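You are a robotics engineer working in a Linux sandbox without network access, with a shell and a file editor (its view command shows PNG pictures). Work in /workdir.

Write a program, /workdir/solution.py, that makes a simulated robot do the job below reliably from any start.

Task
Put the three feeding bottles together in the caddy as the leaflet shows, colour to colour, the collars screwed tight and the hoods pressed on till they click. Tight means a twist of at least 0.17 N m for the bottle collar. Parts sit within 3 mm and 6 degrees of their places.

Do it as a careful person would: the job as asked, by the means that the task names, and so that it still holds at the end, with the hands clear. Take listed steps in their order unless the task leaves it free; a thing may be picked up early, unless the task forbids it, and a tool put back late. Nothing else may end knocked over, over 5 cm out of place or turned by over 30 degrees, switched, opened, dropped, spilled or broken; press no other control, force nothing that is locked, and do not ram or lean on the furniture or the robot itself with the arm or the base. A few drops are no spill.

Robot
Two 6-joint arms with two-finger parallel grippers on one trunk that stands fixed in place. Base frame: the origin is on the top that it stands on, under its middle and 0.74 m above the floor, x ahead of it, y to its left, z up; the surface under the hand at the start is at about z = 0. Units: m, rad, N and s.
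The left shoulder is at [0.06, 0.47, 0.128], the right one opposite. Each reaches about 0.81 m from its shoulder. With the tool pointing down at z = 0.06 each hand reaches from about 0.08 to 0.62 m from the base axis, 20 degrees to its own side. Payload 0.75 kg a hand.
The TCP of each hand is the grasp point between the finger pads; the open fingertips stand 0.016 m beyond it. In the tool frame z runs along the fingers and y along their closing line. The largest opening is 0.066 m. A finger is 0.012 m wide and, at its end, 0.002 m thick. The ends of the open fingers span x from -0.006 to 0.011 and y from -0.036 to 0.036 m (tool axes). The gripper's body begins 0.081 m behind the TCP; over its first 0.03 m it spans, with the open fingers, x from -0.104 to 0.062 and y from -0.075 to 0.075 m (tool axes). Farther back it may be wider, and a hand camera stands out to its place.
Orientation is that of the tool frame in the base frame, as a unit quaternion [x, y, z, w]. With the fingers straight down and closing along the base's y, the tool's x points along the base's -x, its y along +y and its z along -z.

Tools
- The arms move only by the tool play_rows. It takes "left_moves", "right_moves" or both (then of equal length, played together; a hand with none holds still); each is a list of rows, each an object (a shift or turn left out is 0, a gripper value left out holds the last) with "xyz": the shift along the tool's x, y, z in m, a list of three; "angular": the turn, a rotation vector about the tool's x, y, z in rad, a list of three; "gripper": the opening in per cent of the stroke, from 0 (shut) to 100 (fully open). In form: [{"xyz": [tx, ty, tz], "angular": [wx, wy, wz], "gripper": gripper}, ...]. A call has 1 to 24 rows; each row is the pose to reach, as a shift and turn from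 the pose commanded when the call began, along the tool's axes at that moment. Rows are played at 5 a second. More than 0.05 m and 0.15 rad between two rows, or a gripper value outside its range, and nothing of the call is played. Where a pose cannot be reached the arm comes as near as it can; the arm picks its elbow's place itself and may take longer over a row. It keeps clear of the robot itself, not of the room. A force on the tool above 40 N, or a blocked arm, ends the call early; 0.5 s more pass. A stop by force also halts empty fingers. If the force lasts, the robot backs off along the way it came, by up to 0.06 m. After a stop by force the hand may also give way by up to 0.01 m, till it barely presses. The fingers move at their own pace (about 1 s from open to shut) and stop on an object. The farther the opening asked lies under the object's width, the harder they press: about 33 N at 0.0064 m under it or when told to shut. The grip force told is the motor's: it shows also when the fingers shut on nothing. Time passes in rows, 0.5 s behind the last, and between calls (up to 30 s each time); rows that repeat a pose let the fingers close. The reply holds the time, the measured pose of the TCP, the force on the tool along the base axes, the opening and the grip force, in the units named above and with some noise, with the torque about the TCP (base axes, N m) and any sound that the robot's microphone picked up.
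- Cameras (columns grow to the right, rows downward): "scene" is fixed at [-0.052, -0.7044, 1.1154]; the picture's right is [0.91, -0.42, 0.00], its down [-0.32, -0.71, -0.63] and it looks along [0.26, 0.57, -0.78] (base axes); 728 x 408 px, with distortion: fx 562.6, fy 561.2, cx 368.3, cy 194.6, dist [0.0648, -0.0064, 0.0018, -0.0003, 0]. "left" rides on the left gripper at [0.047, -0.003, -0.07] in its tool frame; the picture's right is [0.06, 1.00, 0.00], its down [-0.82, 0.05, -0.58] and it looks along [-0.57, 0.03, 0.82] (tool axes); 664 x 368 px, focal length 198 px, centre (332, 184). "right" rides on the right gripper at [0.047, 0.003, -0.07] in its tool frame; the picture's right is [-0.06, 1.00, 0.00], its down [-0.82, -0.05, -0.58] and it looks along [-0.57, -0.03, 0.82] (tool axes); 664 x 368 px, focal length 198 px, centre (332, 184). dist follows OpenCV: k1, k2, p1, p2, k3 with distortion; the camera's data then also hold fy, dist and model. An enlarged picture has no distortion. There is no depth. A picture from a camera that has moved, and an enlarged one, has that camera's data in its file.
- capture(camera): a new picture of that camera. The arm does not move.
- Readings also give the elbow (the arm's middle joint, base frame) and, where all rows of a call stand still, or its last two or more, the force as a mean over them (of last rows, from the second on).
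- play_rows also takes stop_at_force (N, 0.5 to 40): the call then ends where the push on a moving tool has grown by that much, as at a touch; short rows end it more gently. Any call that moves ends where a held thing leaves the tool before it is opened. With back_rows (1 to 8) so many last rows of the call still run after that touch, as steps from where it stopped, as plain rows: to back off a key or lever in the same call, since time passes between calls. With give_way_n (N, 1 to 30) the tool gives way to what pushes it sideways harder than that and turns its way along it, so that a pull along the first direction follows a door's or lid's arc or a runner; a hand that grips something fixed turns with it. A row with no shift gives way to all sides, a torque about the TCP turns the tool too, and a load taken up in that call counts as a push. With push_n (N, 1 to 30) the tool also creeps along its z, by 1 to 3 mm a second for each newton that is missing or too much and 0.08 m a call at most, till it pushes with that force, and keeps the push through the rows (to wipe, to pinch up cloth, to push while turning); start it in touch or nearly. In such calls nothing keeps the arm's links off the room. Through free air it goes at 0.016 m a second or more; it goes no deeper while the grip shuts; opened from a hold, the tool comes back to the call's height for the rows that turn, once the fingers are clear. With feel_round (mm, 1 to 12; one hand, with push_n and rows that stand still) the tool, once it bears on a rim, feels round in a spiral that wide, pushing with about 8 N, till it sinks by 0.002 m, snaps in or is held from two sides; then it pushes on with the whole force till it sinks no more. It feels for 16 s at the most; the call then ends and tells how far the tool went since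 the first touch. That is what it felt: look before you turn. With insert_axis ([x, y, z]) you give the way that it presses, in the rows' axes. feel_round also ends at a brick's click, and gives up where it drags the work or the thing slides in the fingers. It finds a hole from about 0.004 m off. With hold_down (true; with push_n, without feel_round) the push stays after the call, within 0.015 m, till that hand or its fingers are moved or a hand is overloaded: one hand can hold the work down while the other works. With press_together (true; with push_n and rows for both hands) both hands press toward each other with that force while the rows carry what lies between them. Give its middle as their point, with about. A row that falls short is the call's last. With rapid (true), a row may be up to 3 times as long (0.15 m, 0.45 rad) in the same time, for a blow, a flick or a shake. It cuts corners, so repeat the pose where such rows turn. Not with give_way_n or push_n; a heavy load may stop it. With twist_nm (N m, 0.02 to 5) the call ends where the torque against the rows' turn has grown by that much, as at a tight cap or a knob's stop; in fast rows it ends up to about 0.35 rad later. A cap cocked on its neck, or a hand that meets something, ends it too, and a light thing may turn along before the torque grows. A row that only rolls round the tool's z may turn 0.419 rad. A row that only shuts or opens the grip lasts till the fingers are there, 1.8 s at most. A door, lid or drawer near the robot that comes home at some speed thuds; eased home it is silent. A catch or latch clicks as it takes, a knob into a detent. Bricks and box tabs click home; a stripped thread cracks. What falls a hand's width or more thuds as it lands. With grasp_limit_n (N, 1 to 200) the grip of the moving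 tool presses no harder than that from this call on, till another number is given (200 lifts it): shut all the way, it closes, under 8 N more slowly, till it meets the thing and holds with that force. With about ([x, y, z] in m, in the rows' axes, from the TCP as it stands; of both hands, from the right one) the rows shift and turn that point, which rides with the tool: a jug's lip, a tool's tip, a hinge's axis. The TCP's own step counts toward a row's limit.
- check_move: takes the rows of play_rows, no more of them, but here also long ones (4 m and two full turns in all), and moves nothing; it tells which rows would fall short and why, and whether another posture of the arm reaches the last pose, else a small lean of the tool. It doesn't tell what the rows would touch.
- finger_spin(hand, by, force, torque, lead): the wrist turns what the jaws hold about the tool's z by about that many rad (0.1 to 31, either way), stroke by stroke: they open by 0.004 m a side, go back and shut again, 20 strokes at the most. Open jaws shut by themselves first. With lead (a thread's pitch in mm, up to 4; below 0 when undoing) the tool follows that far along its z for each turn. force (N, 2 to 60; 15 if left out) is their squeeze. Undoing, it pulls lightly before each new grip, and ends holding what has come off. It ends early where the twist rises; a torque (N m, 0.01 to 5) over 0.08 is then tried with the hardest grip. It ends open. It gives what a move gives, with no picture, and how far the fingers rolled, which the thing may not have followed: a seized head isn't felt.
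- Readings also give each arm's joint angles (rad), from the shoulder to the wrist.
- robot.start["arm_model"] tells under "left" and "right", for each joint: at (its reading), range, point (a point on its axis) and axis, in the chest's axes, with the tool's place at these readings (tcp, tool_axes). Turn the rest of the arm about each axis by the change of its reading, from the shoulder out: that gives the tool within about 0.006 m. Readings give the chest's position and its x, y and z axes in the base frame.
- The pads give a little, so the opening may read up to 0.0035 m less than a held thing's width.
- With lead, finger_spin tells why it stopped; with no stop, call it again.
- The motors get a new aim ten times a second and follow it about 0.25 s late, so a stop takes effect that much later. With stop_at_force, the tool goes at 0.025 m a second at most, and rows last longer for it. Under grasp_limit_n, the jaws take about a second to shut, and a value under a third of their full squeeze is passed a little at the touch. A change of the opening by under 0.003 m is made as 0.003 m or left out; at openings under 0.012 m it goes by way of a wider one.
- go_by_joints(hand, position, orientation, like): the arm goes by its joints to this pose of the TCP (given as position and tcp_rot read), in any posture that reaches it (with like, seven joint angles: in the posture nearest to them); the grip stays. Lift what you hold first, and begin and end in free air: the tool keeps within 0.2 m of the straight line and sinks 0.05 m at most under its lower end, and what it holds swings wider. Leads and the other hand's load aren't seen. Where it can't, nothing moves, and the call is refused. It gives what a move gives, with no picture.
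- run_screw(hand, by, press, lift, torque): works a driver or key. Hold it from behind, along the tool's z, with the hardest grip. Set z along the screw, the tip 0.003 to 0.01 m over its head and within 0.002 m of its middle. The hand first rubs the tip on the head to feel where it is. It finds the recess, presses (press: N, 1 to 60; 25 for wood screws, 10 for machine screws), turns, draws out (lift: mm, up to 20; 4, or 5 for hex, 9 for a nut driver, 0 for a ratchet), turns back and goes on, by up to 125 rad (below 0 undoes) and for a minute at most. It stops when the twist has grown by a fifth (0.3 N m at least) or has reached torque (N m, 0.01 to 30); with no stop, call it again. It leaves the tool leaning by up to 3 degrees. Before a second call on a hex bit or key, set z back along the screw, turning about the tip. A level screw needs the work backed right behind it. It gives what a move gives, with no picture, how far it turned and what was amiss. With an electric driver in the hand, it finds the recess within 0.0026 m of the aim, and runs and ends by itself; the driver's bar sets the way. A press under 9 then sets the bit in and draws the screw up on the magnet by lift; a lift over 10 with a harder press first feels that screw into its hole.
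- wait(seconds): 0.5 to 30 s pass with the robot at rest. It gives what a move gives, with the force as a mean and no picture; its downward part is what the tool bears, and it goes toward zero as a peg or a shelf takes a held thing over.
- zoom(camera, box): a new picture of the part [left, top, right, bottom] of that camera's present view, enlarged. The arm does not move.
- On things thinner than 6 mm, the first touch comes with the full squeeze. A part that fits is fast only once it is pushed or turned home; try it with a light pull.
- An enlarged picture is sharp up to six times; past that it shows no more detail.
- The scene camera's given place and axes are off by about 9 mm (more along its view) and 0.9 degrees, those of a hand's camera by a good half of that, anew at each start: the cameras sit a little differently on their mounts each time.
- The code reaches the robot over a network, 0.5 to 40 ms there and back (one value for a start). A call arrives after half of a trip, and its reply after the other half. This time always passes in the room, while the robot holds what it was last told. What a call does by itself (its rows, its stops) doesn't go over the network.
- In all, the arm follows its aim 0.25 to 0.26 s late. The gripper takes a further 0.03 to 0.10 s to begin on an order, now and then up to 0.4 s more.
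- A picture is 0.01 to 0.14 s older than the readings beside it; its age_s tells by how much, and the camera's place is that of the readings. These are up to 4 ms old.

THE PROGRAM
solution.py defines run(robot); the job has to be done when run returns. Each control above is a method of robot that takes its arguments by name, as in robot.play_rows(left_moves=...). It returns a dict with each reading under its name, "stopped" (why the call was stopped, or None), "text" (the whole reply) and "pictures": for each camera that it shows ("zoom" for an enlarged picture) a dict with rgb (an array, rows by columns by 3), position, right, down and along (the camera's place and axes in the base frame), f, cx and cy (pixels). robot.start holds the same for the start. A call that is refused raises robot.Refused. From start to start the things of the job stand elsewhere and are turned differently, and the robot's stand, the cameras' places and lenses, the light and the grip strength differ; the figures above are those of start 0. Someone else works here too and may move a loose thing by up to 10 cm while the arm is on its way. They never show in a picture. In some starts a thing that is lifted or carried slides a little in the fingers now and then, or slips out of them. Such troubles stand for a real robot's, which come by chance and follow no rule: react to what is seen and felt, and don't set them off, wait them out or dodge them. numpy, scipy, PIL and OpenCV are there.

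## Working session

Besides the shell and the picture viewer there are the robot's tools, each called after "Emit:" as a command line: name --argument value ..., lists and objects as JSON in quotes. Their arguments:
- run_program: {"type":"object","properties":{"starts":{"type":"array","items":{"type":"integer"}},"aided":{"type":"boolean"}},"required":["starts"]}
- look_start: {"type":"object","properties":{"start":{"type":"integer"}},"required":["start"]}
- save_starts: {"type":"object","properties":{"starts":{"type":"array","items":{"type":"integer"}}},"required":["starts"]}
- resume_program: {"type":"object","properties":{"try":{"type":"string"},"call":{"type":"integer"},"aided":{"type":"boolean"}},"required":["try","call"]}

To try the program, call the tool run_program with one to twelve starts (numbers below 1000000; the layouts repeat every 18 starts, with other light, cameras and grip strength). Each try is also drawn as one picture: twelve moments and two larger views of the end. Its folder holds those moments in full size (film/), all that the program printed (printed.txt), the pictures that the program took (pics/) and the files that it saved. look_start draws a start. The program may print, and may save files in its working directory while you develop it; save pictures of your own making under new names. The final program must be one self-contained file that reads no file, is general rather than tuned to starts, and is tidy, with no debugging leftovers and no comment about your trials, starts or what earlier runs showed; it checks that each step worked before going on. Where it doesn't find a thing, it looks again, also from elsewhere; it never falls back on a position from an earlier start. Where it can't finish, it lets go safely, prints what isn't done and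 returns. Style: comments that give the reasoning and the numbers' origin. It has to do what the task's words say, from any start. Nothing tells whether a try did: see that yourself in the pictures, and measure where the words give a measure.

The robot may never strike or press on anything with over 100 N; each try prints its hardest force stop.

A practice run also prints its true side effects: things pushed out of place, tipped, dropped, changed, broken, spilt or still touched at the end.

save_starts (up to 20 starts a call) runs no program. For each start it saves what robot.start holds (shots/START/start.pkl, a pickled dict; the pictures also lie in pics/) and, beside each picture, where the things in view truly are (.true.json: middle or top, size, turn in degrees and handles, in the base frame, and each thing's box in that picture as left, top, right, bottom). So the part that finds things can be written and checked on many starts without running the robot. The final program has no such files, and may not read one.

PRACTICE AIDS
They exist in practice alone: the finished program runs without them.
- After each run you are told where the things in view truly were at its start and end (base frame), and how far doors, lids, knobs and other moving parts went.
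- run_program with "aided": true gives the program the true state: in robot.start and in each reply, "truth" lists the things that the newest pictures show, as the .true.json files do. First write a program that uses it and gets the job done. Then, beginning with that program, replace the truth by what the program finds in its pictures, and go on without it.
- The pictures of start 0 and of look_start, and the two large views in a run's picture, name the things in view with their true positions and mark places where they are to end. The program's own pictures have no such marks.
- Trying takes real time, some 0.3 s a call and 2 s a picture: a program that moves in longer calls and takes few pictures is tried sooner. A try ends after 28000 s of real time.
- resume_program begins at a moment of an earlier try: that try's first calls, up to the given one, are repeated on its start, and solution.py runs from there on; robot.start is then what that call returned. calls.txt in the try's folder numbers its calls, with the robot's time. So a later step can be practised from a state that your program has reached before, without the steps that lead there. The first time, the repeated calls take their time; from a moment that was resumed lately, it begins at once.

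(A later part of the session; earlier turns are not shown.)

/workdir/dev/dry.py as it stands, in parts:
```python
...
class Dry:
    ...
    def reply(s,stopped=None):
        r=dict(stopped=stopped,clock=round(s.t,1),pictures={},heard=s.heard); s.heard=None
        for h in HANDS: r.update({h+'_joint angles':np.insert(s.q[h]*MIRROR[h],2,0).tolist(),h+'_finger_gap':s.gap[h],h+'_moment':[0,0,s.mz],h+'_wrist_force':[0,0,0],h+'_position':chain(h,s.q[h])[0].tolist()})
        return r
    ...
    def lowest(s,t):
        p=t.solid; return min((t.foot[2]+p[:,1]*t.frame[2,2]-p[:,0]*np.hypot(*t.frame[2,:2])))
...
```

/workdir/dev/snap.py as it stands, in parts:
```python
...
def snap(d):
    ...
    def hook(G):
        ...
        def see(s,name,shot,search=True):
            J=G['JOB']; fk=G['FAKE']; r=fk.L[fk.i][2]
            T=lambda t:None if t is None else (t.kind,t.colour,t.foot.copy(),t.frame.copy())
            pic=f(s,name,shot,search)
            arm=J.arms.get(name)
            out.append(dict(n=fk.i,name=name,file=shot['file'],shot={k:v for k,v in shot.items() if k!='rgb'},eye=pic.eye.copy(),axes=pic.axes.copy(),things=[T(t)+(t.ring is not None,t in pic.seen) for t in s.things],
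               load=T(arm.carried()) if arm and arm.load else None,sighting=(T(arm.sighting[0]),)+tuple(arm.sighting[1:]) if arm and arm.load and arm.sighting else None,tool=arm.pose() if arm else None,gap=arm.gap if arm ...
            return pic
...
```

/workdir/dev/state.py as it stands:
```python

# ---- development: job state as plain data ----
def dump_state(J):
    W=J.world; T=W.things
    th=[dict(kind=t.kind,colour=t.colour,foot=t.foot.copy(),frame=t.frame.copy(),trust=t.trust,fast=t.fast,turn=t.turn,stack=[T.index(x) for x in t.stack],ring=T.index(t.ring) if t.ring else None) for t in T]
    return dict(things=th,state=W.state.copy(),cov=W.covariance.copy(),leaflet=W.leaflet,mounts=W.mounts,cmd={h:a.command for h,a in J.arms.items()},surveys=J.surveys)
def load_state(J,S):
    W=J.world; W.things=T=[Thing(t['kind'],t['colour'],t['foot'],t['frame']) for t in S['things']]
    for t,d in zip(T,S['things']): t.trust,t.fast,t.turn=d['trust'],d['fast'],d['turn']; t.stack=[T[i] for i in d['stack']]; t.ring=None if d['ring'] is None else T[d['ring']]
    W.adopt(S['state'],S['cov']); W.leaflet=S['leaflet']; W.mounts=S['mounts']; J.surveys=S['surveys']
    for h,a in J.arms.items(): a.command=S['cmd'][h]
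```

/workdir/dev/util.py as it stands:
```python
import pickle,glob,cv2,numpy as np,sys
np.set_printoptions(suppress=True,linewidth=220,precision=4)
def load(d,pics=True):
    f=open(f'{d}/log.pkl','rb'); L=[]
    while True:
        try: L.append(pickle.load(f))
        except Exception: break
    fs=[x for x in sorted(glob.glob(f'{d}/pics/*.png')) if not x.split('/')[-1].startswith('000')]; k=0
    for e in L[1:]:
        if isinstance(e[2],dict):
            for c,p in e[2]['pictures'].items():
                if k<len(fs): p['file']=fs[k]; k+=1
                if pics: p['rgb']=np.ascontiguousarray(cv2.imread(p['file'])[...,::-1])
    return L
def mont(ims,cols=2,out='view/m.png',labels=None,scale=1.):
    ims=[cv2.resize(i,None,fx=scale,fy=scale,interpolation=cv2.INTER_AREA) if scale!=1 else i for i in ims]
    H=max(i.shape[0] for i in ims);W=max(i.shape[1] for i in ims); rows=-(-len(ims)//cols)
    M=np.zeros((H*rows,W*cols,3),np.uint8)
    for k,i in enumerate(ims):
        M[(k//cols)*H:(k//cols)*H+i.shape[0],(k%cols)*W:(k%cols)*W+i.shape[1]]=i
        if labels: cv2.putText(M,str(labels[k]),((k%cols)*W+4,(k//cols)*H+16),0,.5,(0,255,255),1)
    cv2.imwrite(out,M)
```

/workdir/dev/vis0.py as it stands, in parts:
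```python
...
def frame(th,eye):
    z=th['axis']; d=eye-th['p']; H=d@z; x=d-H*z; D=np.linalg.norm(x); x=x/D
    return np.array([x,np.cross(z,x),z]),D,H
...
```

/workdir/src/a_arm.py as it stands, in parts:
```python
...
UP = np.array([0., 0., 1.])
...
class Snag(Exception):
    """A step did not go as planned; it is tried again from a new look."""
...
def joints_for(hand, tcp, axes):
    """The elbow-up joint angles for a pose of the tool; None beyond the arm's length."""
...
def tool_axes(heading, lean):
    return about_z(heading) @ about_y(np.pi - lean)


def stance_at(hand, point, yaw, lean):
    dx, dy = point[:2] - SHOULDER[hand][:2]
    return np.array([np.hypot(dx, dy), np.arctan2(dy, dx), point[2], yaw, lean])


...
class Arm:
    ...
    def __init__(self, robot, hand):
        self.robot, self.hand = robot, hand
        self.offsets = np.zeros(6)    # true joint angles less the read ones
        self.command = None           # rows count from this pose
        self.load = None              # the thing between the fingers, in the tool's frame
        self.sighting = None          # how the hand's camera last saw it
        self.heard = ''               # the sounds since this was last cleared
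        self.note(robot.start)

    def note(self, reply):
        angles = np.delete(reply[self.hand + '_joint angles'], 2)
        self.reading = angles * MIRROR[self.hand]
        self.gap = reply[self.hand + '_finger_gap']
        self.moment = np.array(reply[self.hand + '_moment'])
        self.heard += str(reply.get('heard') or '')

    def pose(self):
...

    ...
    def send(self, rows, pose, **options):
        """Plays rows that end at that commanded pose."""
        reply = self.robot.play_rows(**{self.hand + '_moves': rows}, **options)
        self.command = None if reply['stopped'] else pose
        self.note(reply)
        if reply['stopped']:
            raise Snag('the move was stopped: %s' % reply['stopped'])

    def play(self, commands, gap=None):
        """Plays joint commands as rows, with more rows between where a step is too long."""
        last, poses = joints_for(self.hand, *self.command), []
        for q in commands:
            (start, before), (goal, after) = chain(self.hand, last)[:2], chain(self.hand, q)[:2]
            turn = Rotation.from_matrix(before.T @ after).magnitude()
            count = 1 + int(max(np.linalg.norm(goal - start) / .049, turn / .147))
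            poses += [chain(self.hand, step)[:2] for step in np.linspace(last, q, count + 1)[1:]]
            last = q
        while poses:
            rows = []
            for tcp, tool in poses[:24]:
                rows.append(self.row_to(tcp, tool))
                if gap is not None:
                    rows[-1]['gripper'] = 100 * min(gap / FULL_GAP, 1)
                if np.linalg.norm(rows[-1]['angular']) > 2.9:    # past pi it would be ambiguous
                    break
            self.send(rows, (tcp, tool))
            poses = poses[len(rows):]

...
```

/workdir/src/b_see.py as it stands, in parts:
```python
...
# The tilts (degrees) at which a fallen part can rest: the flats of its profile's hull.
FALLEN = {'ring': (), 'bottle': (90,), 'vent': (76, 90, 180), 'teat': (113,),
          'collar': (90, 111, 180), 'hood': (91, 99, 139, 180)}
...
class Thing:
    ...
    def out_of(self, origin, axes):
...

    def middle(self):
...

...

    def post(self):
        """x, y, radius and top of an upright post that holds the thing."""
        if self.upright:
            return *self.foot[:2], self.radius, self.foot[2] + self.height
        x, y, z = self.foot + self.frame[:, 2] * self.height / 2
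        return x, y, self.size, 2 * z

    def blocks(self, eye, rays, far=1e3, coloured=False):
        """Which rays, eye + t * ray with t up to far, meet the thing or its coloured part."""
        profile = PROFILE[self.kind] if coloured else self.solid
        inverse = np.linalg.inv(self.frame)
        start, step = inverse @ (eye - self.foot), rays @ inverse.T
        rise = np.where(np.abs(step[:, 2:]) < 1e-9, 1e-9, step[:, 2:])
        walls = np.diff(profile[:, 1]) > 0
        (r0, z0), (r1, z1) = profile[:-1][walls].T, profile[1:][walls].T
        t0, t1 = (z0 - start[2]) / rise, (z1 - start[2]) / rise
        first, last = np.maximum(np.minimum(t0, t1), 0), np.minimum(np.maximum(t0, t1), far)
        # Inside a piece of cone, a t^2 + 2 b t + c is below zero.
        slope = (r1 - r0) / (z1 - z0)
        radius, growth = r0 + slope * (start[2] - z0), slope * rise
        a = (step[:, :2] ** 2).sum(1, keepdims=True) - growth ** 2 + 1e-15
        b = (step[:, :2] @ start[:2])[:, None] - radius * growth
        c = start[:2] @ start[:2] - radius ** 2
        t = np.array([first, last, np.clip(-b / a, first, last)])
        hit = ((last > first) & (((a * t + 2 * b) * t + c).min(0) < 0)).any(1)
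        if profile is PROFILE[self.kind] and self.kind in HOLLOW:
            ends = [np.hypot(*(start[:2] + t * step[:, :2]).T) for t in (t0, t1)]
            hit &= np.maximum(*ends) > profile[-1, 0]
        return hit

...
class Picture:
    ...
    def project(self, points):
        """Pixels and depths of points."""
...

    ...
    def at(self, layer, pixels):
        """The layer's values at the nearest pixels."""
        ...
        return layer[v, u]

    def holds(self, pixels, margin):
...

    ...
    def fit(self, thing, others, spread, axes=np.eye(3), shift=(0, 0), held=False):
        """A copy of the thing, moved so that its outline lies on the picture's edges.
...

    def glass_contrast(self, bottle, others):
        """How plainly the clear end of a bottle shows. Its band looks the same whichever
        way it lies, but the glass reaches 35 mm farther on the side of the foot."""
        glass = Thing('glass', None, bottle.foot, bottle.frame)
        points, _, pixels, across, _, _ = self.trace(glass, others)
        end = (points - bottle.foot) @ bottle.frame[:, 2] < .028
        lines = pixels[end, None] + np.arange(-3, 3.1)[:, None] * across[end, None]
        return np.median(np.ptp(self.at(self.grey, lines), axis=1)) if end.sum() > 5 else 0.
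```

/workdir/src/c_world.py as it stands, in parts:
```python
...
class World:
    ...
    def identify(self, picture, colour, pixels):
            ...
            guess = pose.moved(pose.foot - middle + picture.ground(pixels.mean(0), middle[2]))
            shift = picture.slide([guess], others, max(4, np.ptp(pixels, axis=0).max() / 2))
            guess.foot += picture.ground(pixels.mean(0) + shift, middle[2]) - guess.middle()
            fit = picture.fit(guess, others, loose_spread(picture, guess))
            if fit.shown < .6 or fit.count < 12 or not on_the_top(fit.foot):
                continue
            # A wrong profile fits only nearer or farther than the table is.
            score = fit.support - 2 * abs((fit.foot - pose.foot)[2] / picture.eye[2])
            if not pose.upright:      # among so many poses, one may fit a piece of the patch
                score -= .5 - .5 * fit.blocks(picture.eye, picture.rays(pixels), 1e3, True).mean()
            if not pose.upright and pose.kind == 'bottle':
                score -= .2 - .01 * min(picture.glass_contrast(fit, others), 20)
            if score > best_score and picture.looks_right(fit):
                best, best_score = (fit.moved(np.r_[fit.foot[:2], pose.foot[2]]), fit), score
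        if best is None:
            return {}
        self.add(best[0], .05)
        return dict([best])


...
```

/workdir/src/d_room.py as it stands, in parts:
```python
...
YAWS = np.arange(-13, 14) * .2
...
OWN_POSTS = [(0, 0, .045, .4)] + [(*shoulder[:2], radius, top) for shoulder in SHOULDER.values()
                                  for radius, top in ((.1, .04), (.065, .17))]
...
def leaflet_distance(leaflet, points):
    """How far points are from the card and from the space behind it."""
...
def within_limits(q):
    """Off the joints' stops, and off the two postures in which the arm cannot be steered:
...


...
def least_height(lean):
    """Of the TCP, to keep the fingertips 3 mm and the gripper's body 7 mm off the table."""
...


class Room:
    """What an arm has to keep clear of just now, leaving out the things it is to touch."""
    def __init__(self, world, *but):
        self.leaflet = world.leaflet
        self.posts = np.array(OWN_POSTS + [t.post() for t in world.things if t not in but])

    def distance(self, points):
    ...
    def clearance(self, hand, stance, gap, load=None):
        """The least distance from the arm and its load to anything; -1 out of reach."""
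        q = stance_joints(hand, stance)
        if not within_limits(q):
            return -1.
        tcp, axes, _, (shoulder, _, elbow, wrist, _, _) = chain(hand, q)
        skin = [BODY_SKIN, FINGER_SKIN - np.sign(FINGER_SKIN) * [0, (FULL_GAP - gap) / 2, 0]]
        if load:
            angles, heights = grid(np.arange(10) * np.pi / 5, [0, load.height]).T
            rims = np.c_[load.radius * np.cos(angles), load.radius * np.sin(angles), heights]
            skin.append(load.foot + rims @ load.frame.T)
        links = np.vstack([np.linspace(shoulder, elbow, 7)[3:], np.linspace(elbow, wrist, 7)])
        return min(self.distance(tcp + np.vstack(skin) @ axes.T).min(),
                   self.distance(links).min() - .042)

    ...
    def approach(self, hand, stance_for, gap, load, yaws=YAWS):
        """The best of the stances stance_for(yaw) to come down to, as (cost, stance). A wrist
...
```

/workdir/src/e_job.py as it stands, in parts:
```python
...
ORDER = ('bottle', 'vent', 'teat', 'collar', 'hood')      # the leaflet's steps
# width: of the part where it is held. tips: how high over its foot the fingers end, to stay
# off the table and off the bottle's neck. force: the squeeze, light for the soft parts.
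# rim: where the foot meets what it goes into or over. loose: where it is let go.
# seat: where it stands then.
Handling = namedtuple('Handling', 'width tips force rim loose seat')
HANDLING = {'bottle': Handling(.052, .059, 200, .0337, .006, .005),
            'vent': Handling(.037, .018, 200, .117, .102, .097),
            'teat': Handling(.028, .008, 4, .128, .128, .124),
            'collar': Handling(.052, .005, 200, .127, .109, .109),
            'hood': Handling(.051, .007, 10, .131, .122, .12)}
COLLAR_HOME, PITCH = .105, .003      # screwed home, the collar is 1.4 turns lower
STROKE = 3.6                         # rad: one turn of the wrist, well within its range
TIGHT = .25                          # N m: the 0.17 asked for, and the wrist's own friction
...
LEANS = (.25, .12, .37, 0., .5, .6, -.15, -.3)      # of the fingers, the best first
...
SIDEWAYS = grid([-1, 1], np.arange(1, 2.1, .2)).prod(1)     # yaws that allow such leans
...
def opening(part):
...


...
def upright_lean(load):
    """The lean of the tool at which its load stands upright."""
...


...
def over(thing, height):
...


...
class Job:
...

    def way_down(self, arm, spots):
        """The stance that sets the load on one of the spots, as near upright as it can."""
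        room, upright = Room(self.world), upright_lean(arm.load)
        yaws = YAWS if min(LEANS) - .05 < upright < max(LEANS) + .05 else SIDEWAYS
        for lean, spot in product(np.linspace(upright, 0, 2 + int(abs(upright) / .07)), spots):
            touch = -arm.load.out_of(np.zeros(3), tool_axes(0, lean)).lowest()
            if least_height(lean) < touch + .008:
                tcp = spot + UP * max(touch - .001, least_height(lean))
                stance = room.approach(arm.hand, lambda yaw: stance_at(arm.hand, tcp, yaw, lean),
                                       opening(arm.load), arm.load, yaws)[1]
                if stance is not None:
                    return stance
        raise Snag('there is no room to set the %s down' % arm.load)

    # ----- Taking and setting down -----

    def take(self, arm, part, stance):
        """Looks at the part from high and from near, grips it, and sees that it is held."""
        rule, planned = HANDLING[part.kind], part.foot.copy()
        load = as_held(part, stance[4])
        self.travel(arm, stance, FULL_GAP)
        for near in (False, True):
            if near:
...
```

```bash
cd /workdir; grep -v "^ *File\|^    \|Trace" runs/020_start37/log.txt | tail -9 | cut -c1-220; python - <<'E'
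exec(open('dev/vt.py').read())
L=load('runs/020_start37',False)
for i in range(147,len(L)):
    n,k,r=L[i]
    if n=='capture': print(i,n); continue
    h='left' if 'left_moves' in k else 'right'
    if isinstance(r,str): print(i,r,k); continue
    print(i,n,len(k.get(h+'_moves',[])),h,r[h+'_position'],r[h+'_joint angles'],r[h+'_wrist_force'],r['text'][:150] if 'short' in r['text'] or r['stopped'] else '')
E
(RP=/tmp/rp1 nohup python dev/snap.py runs/020_start31 runs/020_start30 runs/020_start36 runs/020_start37 > /tmp/s1.log 2>&1 &) ; (RP=/tmp/rp2 nohup python dev/snap.py runs/020_start34 runs/020_start35 runs/020_start32 runs/020_start33 > /tmp/s2.log 2>&1 &)
```

```text
  #146 look z=0.270 seen 3/18
#147 DRILL result teat after 0 goes; missing []
#147 t=313.1 TAKE left vent[0.127 0.347 0.000] [0.14 -1.07 0.04 1.80 0.50]
  #149 look z=0.226 seen 3/18 | vent UNSEEN T[128 343 0] y91 t0 e[-1 4 0]
  #151 look z=0.108 seen 2/18 | vent T[128 343 0] y91 t0 e[-1 4 0]
#155 play_rows REFUSED row 1 steps farther than a row can; nothing moved
Refused: row 1 steps farther than a row can; nothing moved

END 155 calls 328.3 s; real 679 cpu 95Traceback (most recent call last):
  File "<stdin>", line 8, in <module>
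KeyError: 'right_position'
```

```bash
cd /workdir; python - <<'E'
exec(open('dev/vt.py').read())
L=load('runs/020_start37',False)
for i in range(147,len(L)):
    n,k,r=L[i]
    if n=='capture': print(i,n); continue
    h='left'
    if isinstance(r,str): print(i,r,k['left_moves'][0]); continue
    print(i,n,len(k.get(h+'_moves',[])),r.get('clock'),r.get(h+'_position'),r.get(h+'_joint angles'),r.get(h+'_wrist_force'),r['text'][:400] if i>=152 else '')
E
```

```text
147 zoom 0 None None None None 
148 play_rows 18 321.2 [0.1212, 0.3426, 0.2223] [1.609, -0.569, 0.0, 2.182, -0.351, 1.852, 2.334] [2.2, -1.3, 4.8] 
149 capture
150 play_rows 7 324.5 [0.1213, 0.3438, 0.1039] [1.602, -0.447, 0.0, 2.513, -0.337, 1.429, 2.492] [-0.2, -1.8, 7.4] 
151 capture
152 play_rows 5 325.6 [0.121, 0.3438, 0.0881] [1.604, -0.408, 0.0, 2.546, -0.339, 1.361, 2.52] [1.5, -1.7, 7.6] clock: 325.6
left_position: [0.121, 0.3438, 0.0881]
left_tcp_rot: [-0.373, 0.898, 0.081, 0.221]
left_wrist_force: [1.5, -1.7, 7.6]
left_moment: [0.33, 0.0, 0.12]
left_finger_gap: 0.0529
left_grasp_force: 0.1
left_joint angles: [1.604, -0.408, 0.0, 2.546, -0.339, 1.361, 2.52]
left_elbow: [0.062, 0.5339, 0.427]
left hand out of reach, approached as far as the arm can: row 2 (row 2: the arm would mee
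153 play_rows 4 326.9 [0.1213, 0.3446, 0.0896] [1.599, -0.419, 0.0, 2.546, -0.337, 1.367, 2.51] [-1.7, -1.1, 7.8] clock: 326.9
left_position: [0.1213, 0.3446, 0.0896]
left_tcp_rot: [-0.372, 0.899, 0.081, 0.218]
left_wrist_force: [-1.7, -1.1, 7.8]
left_moment: [0.36, 0.03, 0.06]
left_finger_gap: 0.0529
left_grasp_force: 0.0
left_joint angles: [1.599, -0.419, 0.0, 2.546, -0.337, 1.367, 2.51]
left_elbow: [0.062, 0.538, 0.426]
right_position: [0.3358, -0.5661, 0.2706]
right_tcp_rot: [0.158, 0.987, -0.024, -0.021]
154 play_rows 4 328.3 [0.1203, 0.3447, 0.089] [1.604, -0.417, 0.0, 2.548, -0.335, 1.367, 2.517] [1.2, -0.7, 7.8] clock: 328.3
left_position: [0.1203, 0.3447, 0.089]
left_tcp_rot: [-0.372, 0.898, 0.081, 0.219]
left_wrist_force: [1.2, -0.7, 7.8]
left_moment: [0.34, 0.01, 0.11]
left_finger_gap: 0.0529
left_grasp_force: 0.0
left_joint angles: [1.604, -0.417, 0.0, 2.548, -0.335, 1.367, 2.517]
left_elbow: [0.0619, 0.537, 0.4261]
right_position: [0.3357, -0.5661, 0.2707]
right_tcp_rot: [0.158, 0.987, -0.024, -0.021
155 row 1 steps farther than a row can; nothing moved {'xyz': [-0.024438899896421947, -0.0014265994468964348, -0.053678279441798295], 'angular': [0.0030686876179410304, 0.01862875813503729, -0.004822160428289071]}
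```

```bash
cd /workdir; python - <<'E'
exec(open('dev/vt.py').read())
import re
for d in sorted(glob.glob('runs/019*')+glob.glob('runs/020*')):
    L=load(d,False)
    for i,(n,k,r) in enumerate(L):
        if isinstance(r,str): print(d[-2:],i,'REF',r[:80]); continue
        for l in r.get('text','').split('\n'):
            if 'reach' in l or 'short' in l or 'could not' in l:
                h='left' if 'left_moves' in k else 'right'
                print(d[-2:],i,n,r.get(h+'_position'),r.get(h+'_joint angles'),l[:330], [k for k in r if k not in L[1][2]])
E
```

```text
37 152 play_rows [0.121, 0.3438, 0.0881] [1.604, -0.408, 0.0, 2.546, -0.339, 1.361, 2.52] left hand out of reach, approached as far as the arm can: row 2 (row 2: the arm would meet the robot's body; short by 0.008 m and 0.0 rad) ['left hand out of reach, approached as far as the arm can', "left joints allow a turn about the tool's z of"]
37 155 REF row 1 steps farther than a row can; nothing moved
```

```bash
cd /workdir; grep -A22 "^#365 .*STAND_UP" runs/020_start30/log.txt | cut -c1-200; grep -A5 "^#78 .*STAND_UP" runs/020_start34/log.txt | cut -c1-200;  grep -A5 "^#123 .*STAND_UP" runs/020_start36/log.txt | cut -c1-200; grep -A8 "^#80 .*STAND_UP" runs/020_start31/log.txt | cut -c1-200
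```

```text
#365 t=758.8 STAND_UP green bottle[0.262 0.089 0.026]
  #365 way_across green bottle[237 39 26] tilt 90 head -116 -> left [0.477 -1.205 0.034 -0.826 -0.500]
  #369 look z=0.105 seen 4/19 FALLEN green bottle[220 5 26] tilt 90 head 63
  #369 way_across green bottle[220 5 26] tilt 90 head 63 -> left [0.482 -1.217 0.035 -0.824 0.900]
  #376 grip 200 p [226.6 17.3 33.7] gap 0.0497 F [-2.6, 4.7, 1.6] M [-0.07, 0.17, -0.27]
#377 t=787.3 SET_DOWN left ['left']
  #378 way_down upright lean -0.67 -> [0.301 -1.196 0.069 -1.000 -0.673] at [170 190 69]
  #380 look z=0.225 seen 5/18
  #385 release at [173.0 196.4 -1.0]
  #386 grip 0.066 p [168.8 190.3 69.3] gap 0.0655 F [0.2, -0.4, -2.8] M [-0.18, -0.05, -0.05]
#387 WATCH tipped bottle [0.167, 0.199, 0.056] tilt 180 yaw 133.0
  #388 look z=0.226 seen 6/19 | bottle UNSEEN T[167 199 0] y133 t180 e[6 -3 0]
#388 t=804.9 STAND_UP teat[0.668 -0.027 0.018]
  #388 way_across teat[669 -44 11] tilt 113 head -88 -> None None
#388 SNAG in stand_up: there is no way to the fallen teat
drill snag there is no way to the fallen teat
#388 t=804.9 STAND_UP teat[0.595 0.125 0.018]
  #388 way_across teat[577 125 11] tilt 113 head 180 -> None None
#388 SNAG in stand_up: there is no way to the fallen teat
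drill snag there is no way to the fallen teat
#388 DRILL result bottle after 3 goes; missing [('teat', 'orange')]
END 388 calls 804.9 s; real 1625 cpu 241
#78 t=133.9 STAND_UP green bottle[0.269 0.426 0.026]
  #78 way_across green bottle[282 481 26] tilt 90 head 77 -> left [0.227 0.119 0.033 1.226 -0.700]
  #81 look z=0.103 seen 1/18 FALLEN green bottle[290 517 26] tilt 90 head -103
  #81 way_across green bottle[290 517 26] tilt 90 head -103 -> left [0.229 0.146 0.035 1.202 0.800]
  #86 grip 200 p [287.8 502.3 34.8] gap 0.0504 F [-5.5, 3.0, -1.0] M [-0.04, -0.07, -0.05]
#87 t=155.0 SET_DOWN left ['left']
#123 t=219.3 STAND_UP green bottle[0.287 0.407 0.026]
  #123 way_across green bottle[236 383 26] tilt 90 head -154 -> left [0.186 -0.530 0.033 -2.166 -0.700]
  #127 look z=0.104 seen 4/18 FALLEN green bottle[201 367 26] tilt 90 head 26
  #127 way_across green bottle[201 367 26] tilt 90 head 26 -> left [0.183 -0.549 0.033 0.998 -0.700]
#134 WATCH tipped bottle [0.232, 0.387, 0.026] tilt 90 yaw 118.0
  #134 grip 200 p [217.1 376.7 33.1] gap 0.0492 F [-0.2, -0.8, -1.1] M [0.04, -0.12, 0.03]
#80 t=150.2 STAND_UP purple hood[0.288 -0.293 0.025]
  #80 way_across purple hood[288 -269 25] tilt 91 head 90 -> right [0.301 0.711 0.034 0.852 -0.500]
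  #84 look z=0.103 seen 15/18 | hood UNSEEN T[287 -273 -16] y-174 t99 e[1 -20 41]
#84 SNAG in stand_up: the purple hood is not where it lay
drill snag the purple hood is not where it lay
  #86 look z=0.225 seen 17/18 | hood T[287 -273 -16] y-174 t99 e[0 -22 43] FALLEN purple hood[289 -271 24] tilt 99 head 84
#86 t=168.3 STAND_UP purple hood[0.287 -0.295 0.027]
  #86 way_across purple hood[289 -271 24] tilt 99 head 84 -> right [0.300 0.703 0.034 0.763 -0.500]
  #89 look z=0.103 seen 14/18 | hood UNSEEN T[287 -273 -16] y-174 t99 e[0 -22 43]
```

```bash
cd /workdir; python - <<'E'
exec(open('dev/util.py').read())
ims=[]
for d,n in (('30',369),('34',81),('36',127),('31',84)):
    L=load('runs/020_start'+d,False); p=list(L[n][2]['pictures'].values())[0]; ims.append(np.clip(cv2.imread(p['file'])*1.25,0,255).astype(np.uint8))
mont(ims,2,labels=['30','34','36','31'])
E
```

```text
(no output)
```

View /workdir/view/m.png

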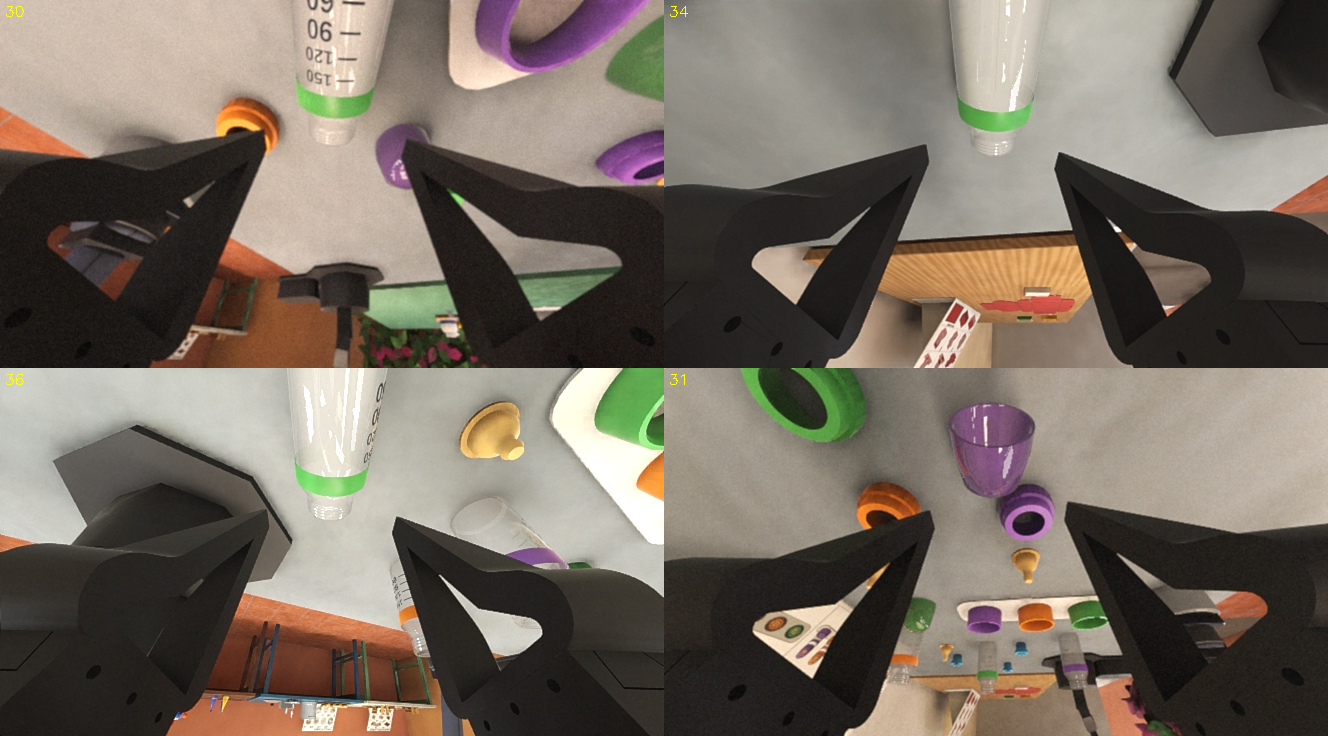

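```bash
cd /workdir; sed -n '/^#154 .*STAND_UP/,/^#268/p' runs/020_start34/log.txt | grep -v "SET_DOWN\|grip 0.06" | cut -c1-170 | sed 's/F \[.*//' | head -48; cat /tmp/s1.log /tmp/s2.log
```

```text
#154 t=344.1 STAND_UP orange collar[0.427 0.028 0.026]
  #154 way_across orange collar[427 28 13] tilt 180 head -93 -> right [0.612 0.930 0.025 0.594 0.900]
  #160 look z=0.094 seen 9/18 | collar T[431 28 0] y-116 t180 e[-4 0 26] FALLEN orange collar[427 28 13] tilt 180 head -100
  #160 way_across orange collar[427 28 13] tilt 180 head -100 -> right [0.612 0.931 0.025 0.462 0.900]
  #166 grip 200 p [426.9 20.3 25.2] gap 0.0492 
  #168 way_down upright lean -2.24 -> [0.305 0.000 0.036 -1.000 -0.884] at [365 -470 36]
  #171 look z=0.224 seen 2/17
  #176 release at [363.4 -469.8 26.7]
#178 WATCH tipped collar [0.34, -0.424, 0.013] tilt 180 yaw 108.0
  #179 look z=0.227 seen 3/18 FALLEN orange collar[337 -424 13] tilt 180 head 129
#179 t=402.0 STAND_UP orange collar[0.337 -0.424 0.026]
  #179 way_across orange collar[337 -424 13] tilt 180 head 129 -> right [0.277 0.187 0.025 -1.083 0.900]
  #182 look z=0.095 seen 2/18 | collar T[340 -424 0] y108 t180 e[-3 -0 26] FALLEN orange collar[337 -424 13] tilt 180 head -14
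  #182 way_across orange collar[337 -424 13] tilt 180 head -14 -> right [0.283 0.141 0.025 1.976 0.900]
  #188 grip 200 p [342.2 -430.6 24.1] gap 0.0492 
  #190 way_down upright lean -2.25 -> [0.305 0.000 0.036 -1.000 -0.887] at [365 -470 36]
  #193 look z=0.223 seen 2/17
  #198 release at [364.8 -470.1 26.5]
  #201 look z=0.225 seen 3/18 FALLEN orange collar[335 -420 13] tilt 180 head 119
#201 t=452.1 STAND_UP orange collar[0.335 -0.420 0.026]
  #201 way_across orange collar[335 -420 13] tilt 180 head 119 -> right [0.277 0.205 0.025 -1.273 0.900]
  #204 look z=0.095 seen 2/18 | collar T[338 -420 0] y-72 t180 e[-3 0 26] FALLEN orange collar[335 -420 13] tilt 180 head -173
  #204 way_across orange collar[335 -420 13] tilt 180 head -173 -> right [0.275 0.200 0.025 -0.868 0.900]
  #209 grip 200 p [328.1 -413.5 23.0] gap 0.0508 
  #211 way_down upright lean -2.25 -> [0.305 0.000 0.036 -1.000 -0.886] at [365 -470 36]
  #213 look z=0.226 seen 2/17
  #218 release at [365.9 -471.3 25.7]
#220 WATCH tipped collar [0.328, -0.415, 0.013] tilt 180 yaw -100.0
  #221 look z=0.226 seen 3/18 FALLEN orange collar[325 -414 13] tilt 180 head 121
#221 t=489.1 STAND_UP orange collar[0.325 -0.414 0.026]
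  #221 way_across orange collar[325 -414 13] tilt 180 head 121 -> right [0.268 0.232 0.025 -1.254 0.900]
  #224 look z=0.094 seen 2/18 | collar T[328 -415 0] y-100 t180 e[-3 0 26] FALLEN orange collar[325 -415 13] tilt 180 head 36
  #224 way_across orange collar[325 -415 13] tilt 180 head 36 -> right [0.274 0.183 0.025 2.020 0.900]
#230 WATCH tipped collar [0.33, -0.414, 0.013] tilt 180 yaw -99.0
  #230 grip 200 p [330.9 -421.7 24.4] gap 0.0492 
  #232 way_down upright lean -2.25 -> [0.305 0.000 0.036 -1.000 -0.886] at [365 -470 36]
  #235 look z=0.224 seen 2/17
  #240 release at [365.1 -470.1 26.1]
  #243 look z=0.226 seen 3/18 FALLEN orange collar[329 -422 13] tilt 180 head 124
#243 t=539.9 STAND_UP orange collar[0.329 -0.422 0.026]
  #243 way_across orange collar[329 -422 13] tilt 180 head 124 -> right [0.270 0.201 0.025 -1.174 0.900]
  #246 look z=0.093 seen 2/18 | collar T[332 -422 0] y80 t180 e[-3 -0 26] FALLEN orange collar[329 -422 13] tilt 180 head 16
  #246 way_across orange collar[329 -422 13] tilt 180 head 16 -> right [0.279 0.160 0.025 2.469 0.900]
  #255 grip 200 p [335.6 -426.1 24.2] gap 0.05 
  #257 way_down upright lean -2.24 -> [0.305 0.000 0.036 -1.000 -0.883] at [365 -470 36]
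  #262 look z=0.224 seen 2/17
  #267 release at [365.1 -470.8 26.3]
#268 DRILL result collar FAILED
```

```bash
cd /workdir; pkill -f snap.py; sed -i "s/things=\[T(t)+/leaflet=s.leaflet,things=[T(t)+/" dev/snap.py; (RP=/tmp/rp1 STOP=240 nohup python dev/snap.py runs/020_start31 runs/020_start30 runs/020_start36 runs/020_start37 > /tmp/s1.log 2>&1 &) ; (RP=/tmp/rp2 STOP=240 nohup python dev/snap.py  runs/020_start35 runs/020_start34 runs/020_start33 runs/020_start32 > /tmp/s2.log 2>&1 &)
python - <<'E'
def sub(f,a,b,n=1):
    s=open(f).read(); assert s.count(a)==n,(f,a,s.count(a)); open(f,'w').write(s.replace(a,b))
def between(f,a,b,new):
    s=open(f).read(); i=s.index(a); j=s.index(b,i) if b else len(s); open(f,'w').write(s[:i]+new+s[j:])
A,B,C,D,J='src/a_arm.py','src/b_see.py','src/c_world.py','src/d_room.py','src/e_job.py'
sub(B,"'bottle': (90,)","'bottle': (90, 180)")
between(B,"    def post(self):","    def blocks(",'''    def posts(self):
        """x, y, radius and top of upright posts that together hold the thing."""
        if self.upright:
            return [(*self.foot[:2], self.radius, self.foot[2] + self.height)]
        spine = self.foot + np.outer(np.linspace(.15, .85, 4) * self.height, self.frame[:, 2])
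        return [(x, y, self.radius + .001, z + self.radius) for x, y, z in spine]

''')
between(B,"    def glass_contrast(",None,'''    def glass_contrast(self, bottle):
        """How plainly the walls of a bottle's lower half show. Its band looks the same
        whichever way it lies, but on the side of the neck there are no such walls."""
        side = np.cross(bottle.frame[:, 2], bottle.middle() - self.eye)
        spine = bottle.foot + np.outer(np.linspace(0, .05, 11), bottle.frame[:, 2])
        steps = np.outer([-1, 1], np.linspace(.022, .031, 10))[..., None]
        lines = self.project(spine[:, None, None] + steps * side / np.linalg.norm(side))[0]
        shown = (self.holds(lines, 1) & ~self.at(self.dark, lines)).all(-1)
        return np.median(np.ptp(self.at(self.grey, lines), axis=-1)[shown]) if shown.any() else 0.
''')
sub(C,"picture.glass_contrast(fit, others)","picture.glass_contrast(fit)")
sub(C,"""            if not pose.upright:      # among""","""            if not pose.upright and leaflet_distance(self.leaflet, fit.middle()) < 0:
                continue
            if not pose.upright:      # among""")
sub(D,"""        self.posts = np.array(OWN_POSTS + [t.post() for t in world.things if t not in but])
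""","""        self.shunned = {hand: arm.shunned for hand, arm in world.arms.items()}
        self.posts = np.array(sum((t.posts() for t in world.things if t not in but), OWN_POSTS))
""")
sub(D,"""        if not within_limits(q):
            return -1.
""","""        if not within_limits(q) or any(np.abs(q - bad).max() < .2 for bad in self.shunned[hand]):
            return -1.
""")
sub(A,"""        self.heard = ''               # the sounds since this was last cleared
""","""        self.heard = ''               # the sounds since this was last cleared
        self.shunned = []             # joint angles that the robot would not go to
""")
between(A,"        self.command = None if reply['stopped'] else pose","    def play(",'''        short = 'out of reach' in reply['text']
        self.command = None if short or reply['stopped'] else pose
        self.note(reply)
        if short:
            self.shunned.append(joints_for(self.hand, *pose) + self.offsets)
        if self.command is None:
            raise Snag('the move ended early: %s' % (reply['stopped'] or 'out of reach'))

''')
between(J,"# width: of the part where it is held.","COLLAR_HOME",'''# width: of the part where it is held. tips: how high over its foot the fingers end, to stay
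# off the table and off the bottle's neck. force: the squeeze, light for the soft parts.
# rim: where the foot meets what it goes into or over. loose: where it is let go.
# seat: where it stands then. rights: a tilt from which it still drops onto its foot, about
# two thirds of that at which its middle is over the foot's edge.
Handling = namedtuple('Handling', 'width tips force rim loose seat rights')
HANDLING = {'bottle': Handling(.052, .059, 200, .0337, .006, .005, .25),
            'vent': Handling(.037, .018, 200, .117, .102, .097, .33),
            'teat': Handling(.028, .008, 4, .128, .128, .124, .65),
            'collar': Handling(.052, .005, 200, .127, .109, .109, .75),
            'hood': Handling(.051, .007, 10, .131, .122, .12, .5)}
''')
between(J,"    def way_down(","    # ----- Taking and",'''    def way_down(self, arm, spots):
        """The stance that sets the load on one of the spots: so near upright that it rights
        itself or, failing that, at the least tilt at which it lies still."""
        load, room, upright = arm.load, Room(self.world), upright_lean(arm.load)
        tilts = np.r_[np.arange(0, HANDLING[load.kind].rights, .06), np.radians(FALLEN[load.kind])]
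        yaws = YAWS if min(LEANS) - .05 < upright < max(LEANS) + .05 else SIDEWAYS
        for lean, spot in product(upright - np.sign(upright) * tilts, spots):
            touch = -load.out_of(np.zeros(3), tool_axes(0, lean)).lowest()
            if least_height(lean) < touch + .006:
                tcp = spot + UP * max(touch - .001, least_height(lean))
                stance = room.approach(arm.hand, lambda yaw: stance_at(arm.hand, tcp, yaw, lean),
                                       opening(load), load, yaws)[1]
                if stance is not None:
                    return stance
        raise Snag('there is no room to set the %s down' % load)

''')
sub('dev/dry.py',"r=dict(stopped=stopped,","r=dict(text='',stopped=stopped,")
E
sleep 240; cat /tmp/s1.log /tmp/s2.log
```

```text
(no output)
```

```bash
cd /workdir; ps aux | grep -c "snap.py"; cat /tmp/s1.log /tmp/s2.log | tail -20; ls -la runs/020_start*/snap.pkl; wc -l src/*.py; cat dev/mk.sh
```

```text
3
-rw-r--r-- 1 agent agent 582665 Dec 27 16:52 runs/020_start30/snap.pkl
-rw-r--r-- 1 agent agent 577251 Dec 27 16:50 runs/020_start31/snap.pkl
-rw-r--r-- 1 agent agent 427238 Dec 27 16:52 runs/020_start34/snap.pkl
-rw-r--r-- 1 agent agent 518091 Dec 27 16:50 runs/020_start35/snap.pkl
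  278 src/a_arm.py
  348 src/b_see.py
  284 src/c_world.py
  158 src/d_room.py
  616 src/e_job.py
 1684 total
#!/bin/bash
cd /workdir; cat src/[a-z]_*.py dev/rec.py dev/wrap.py "$@" > solution.py; python -m py_compile solution.py && wc -l src/[a-z]_*.py | tail -1
```

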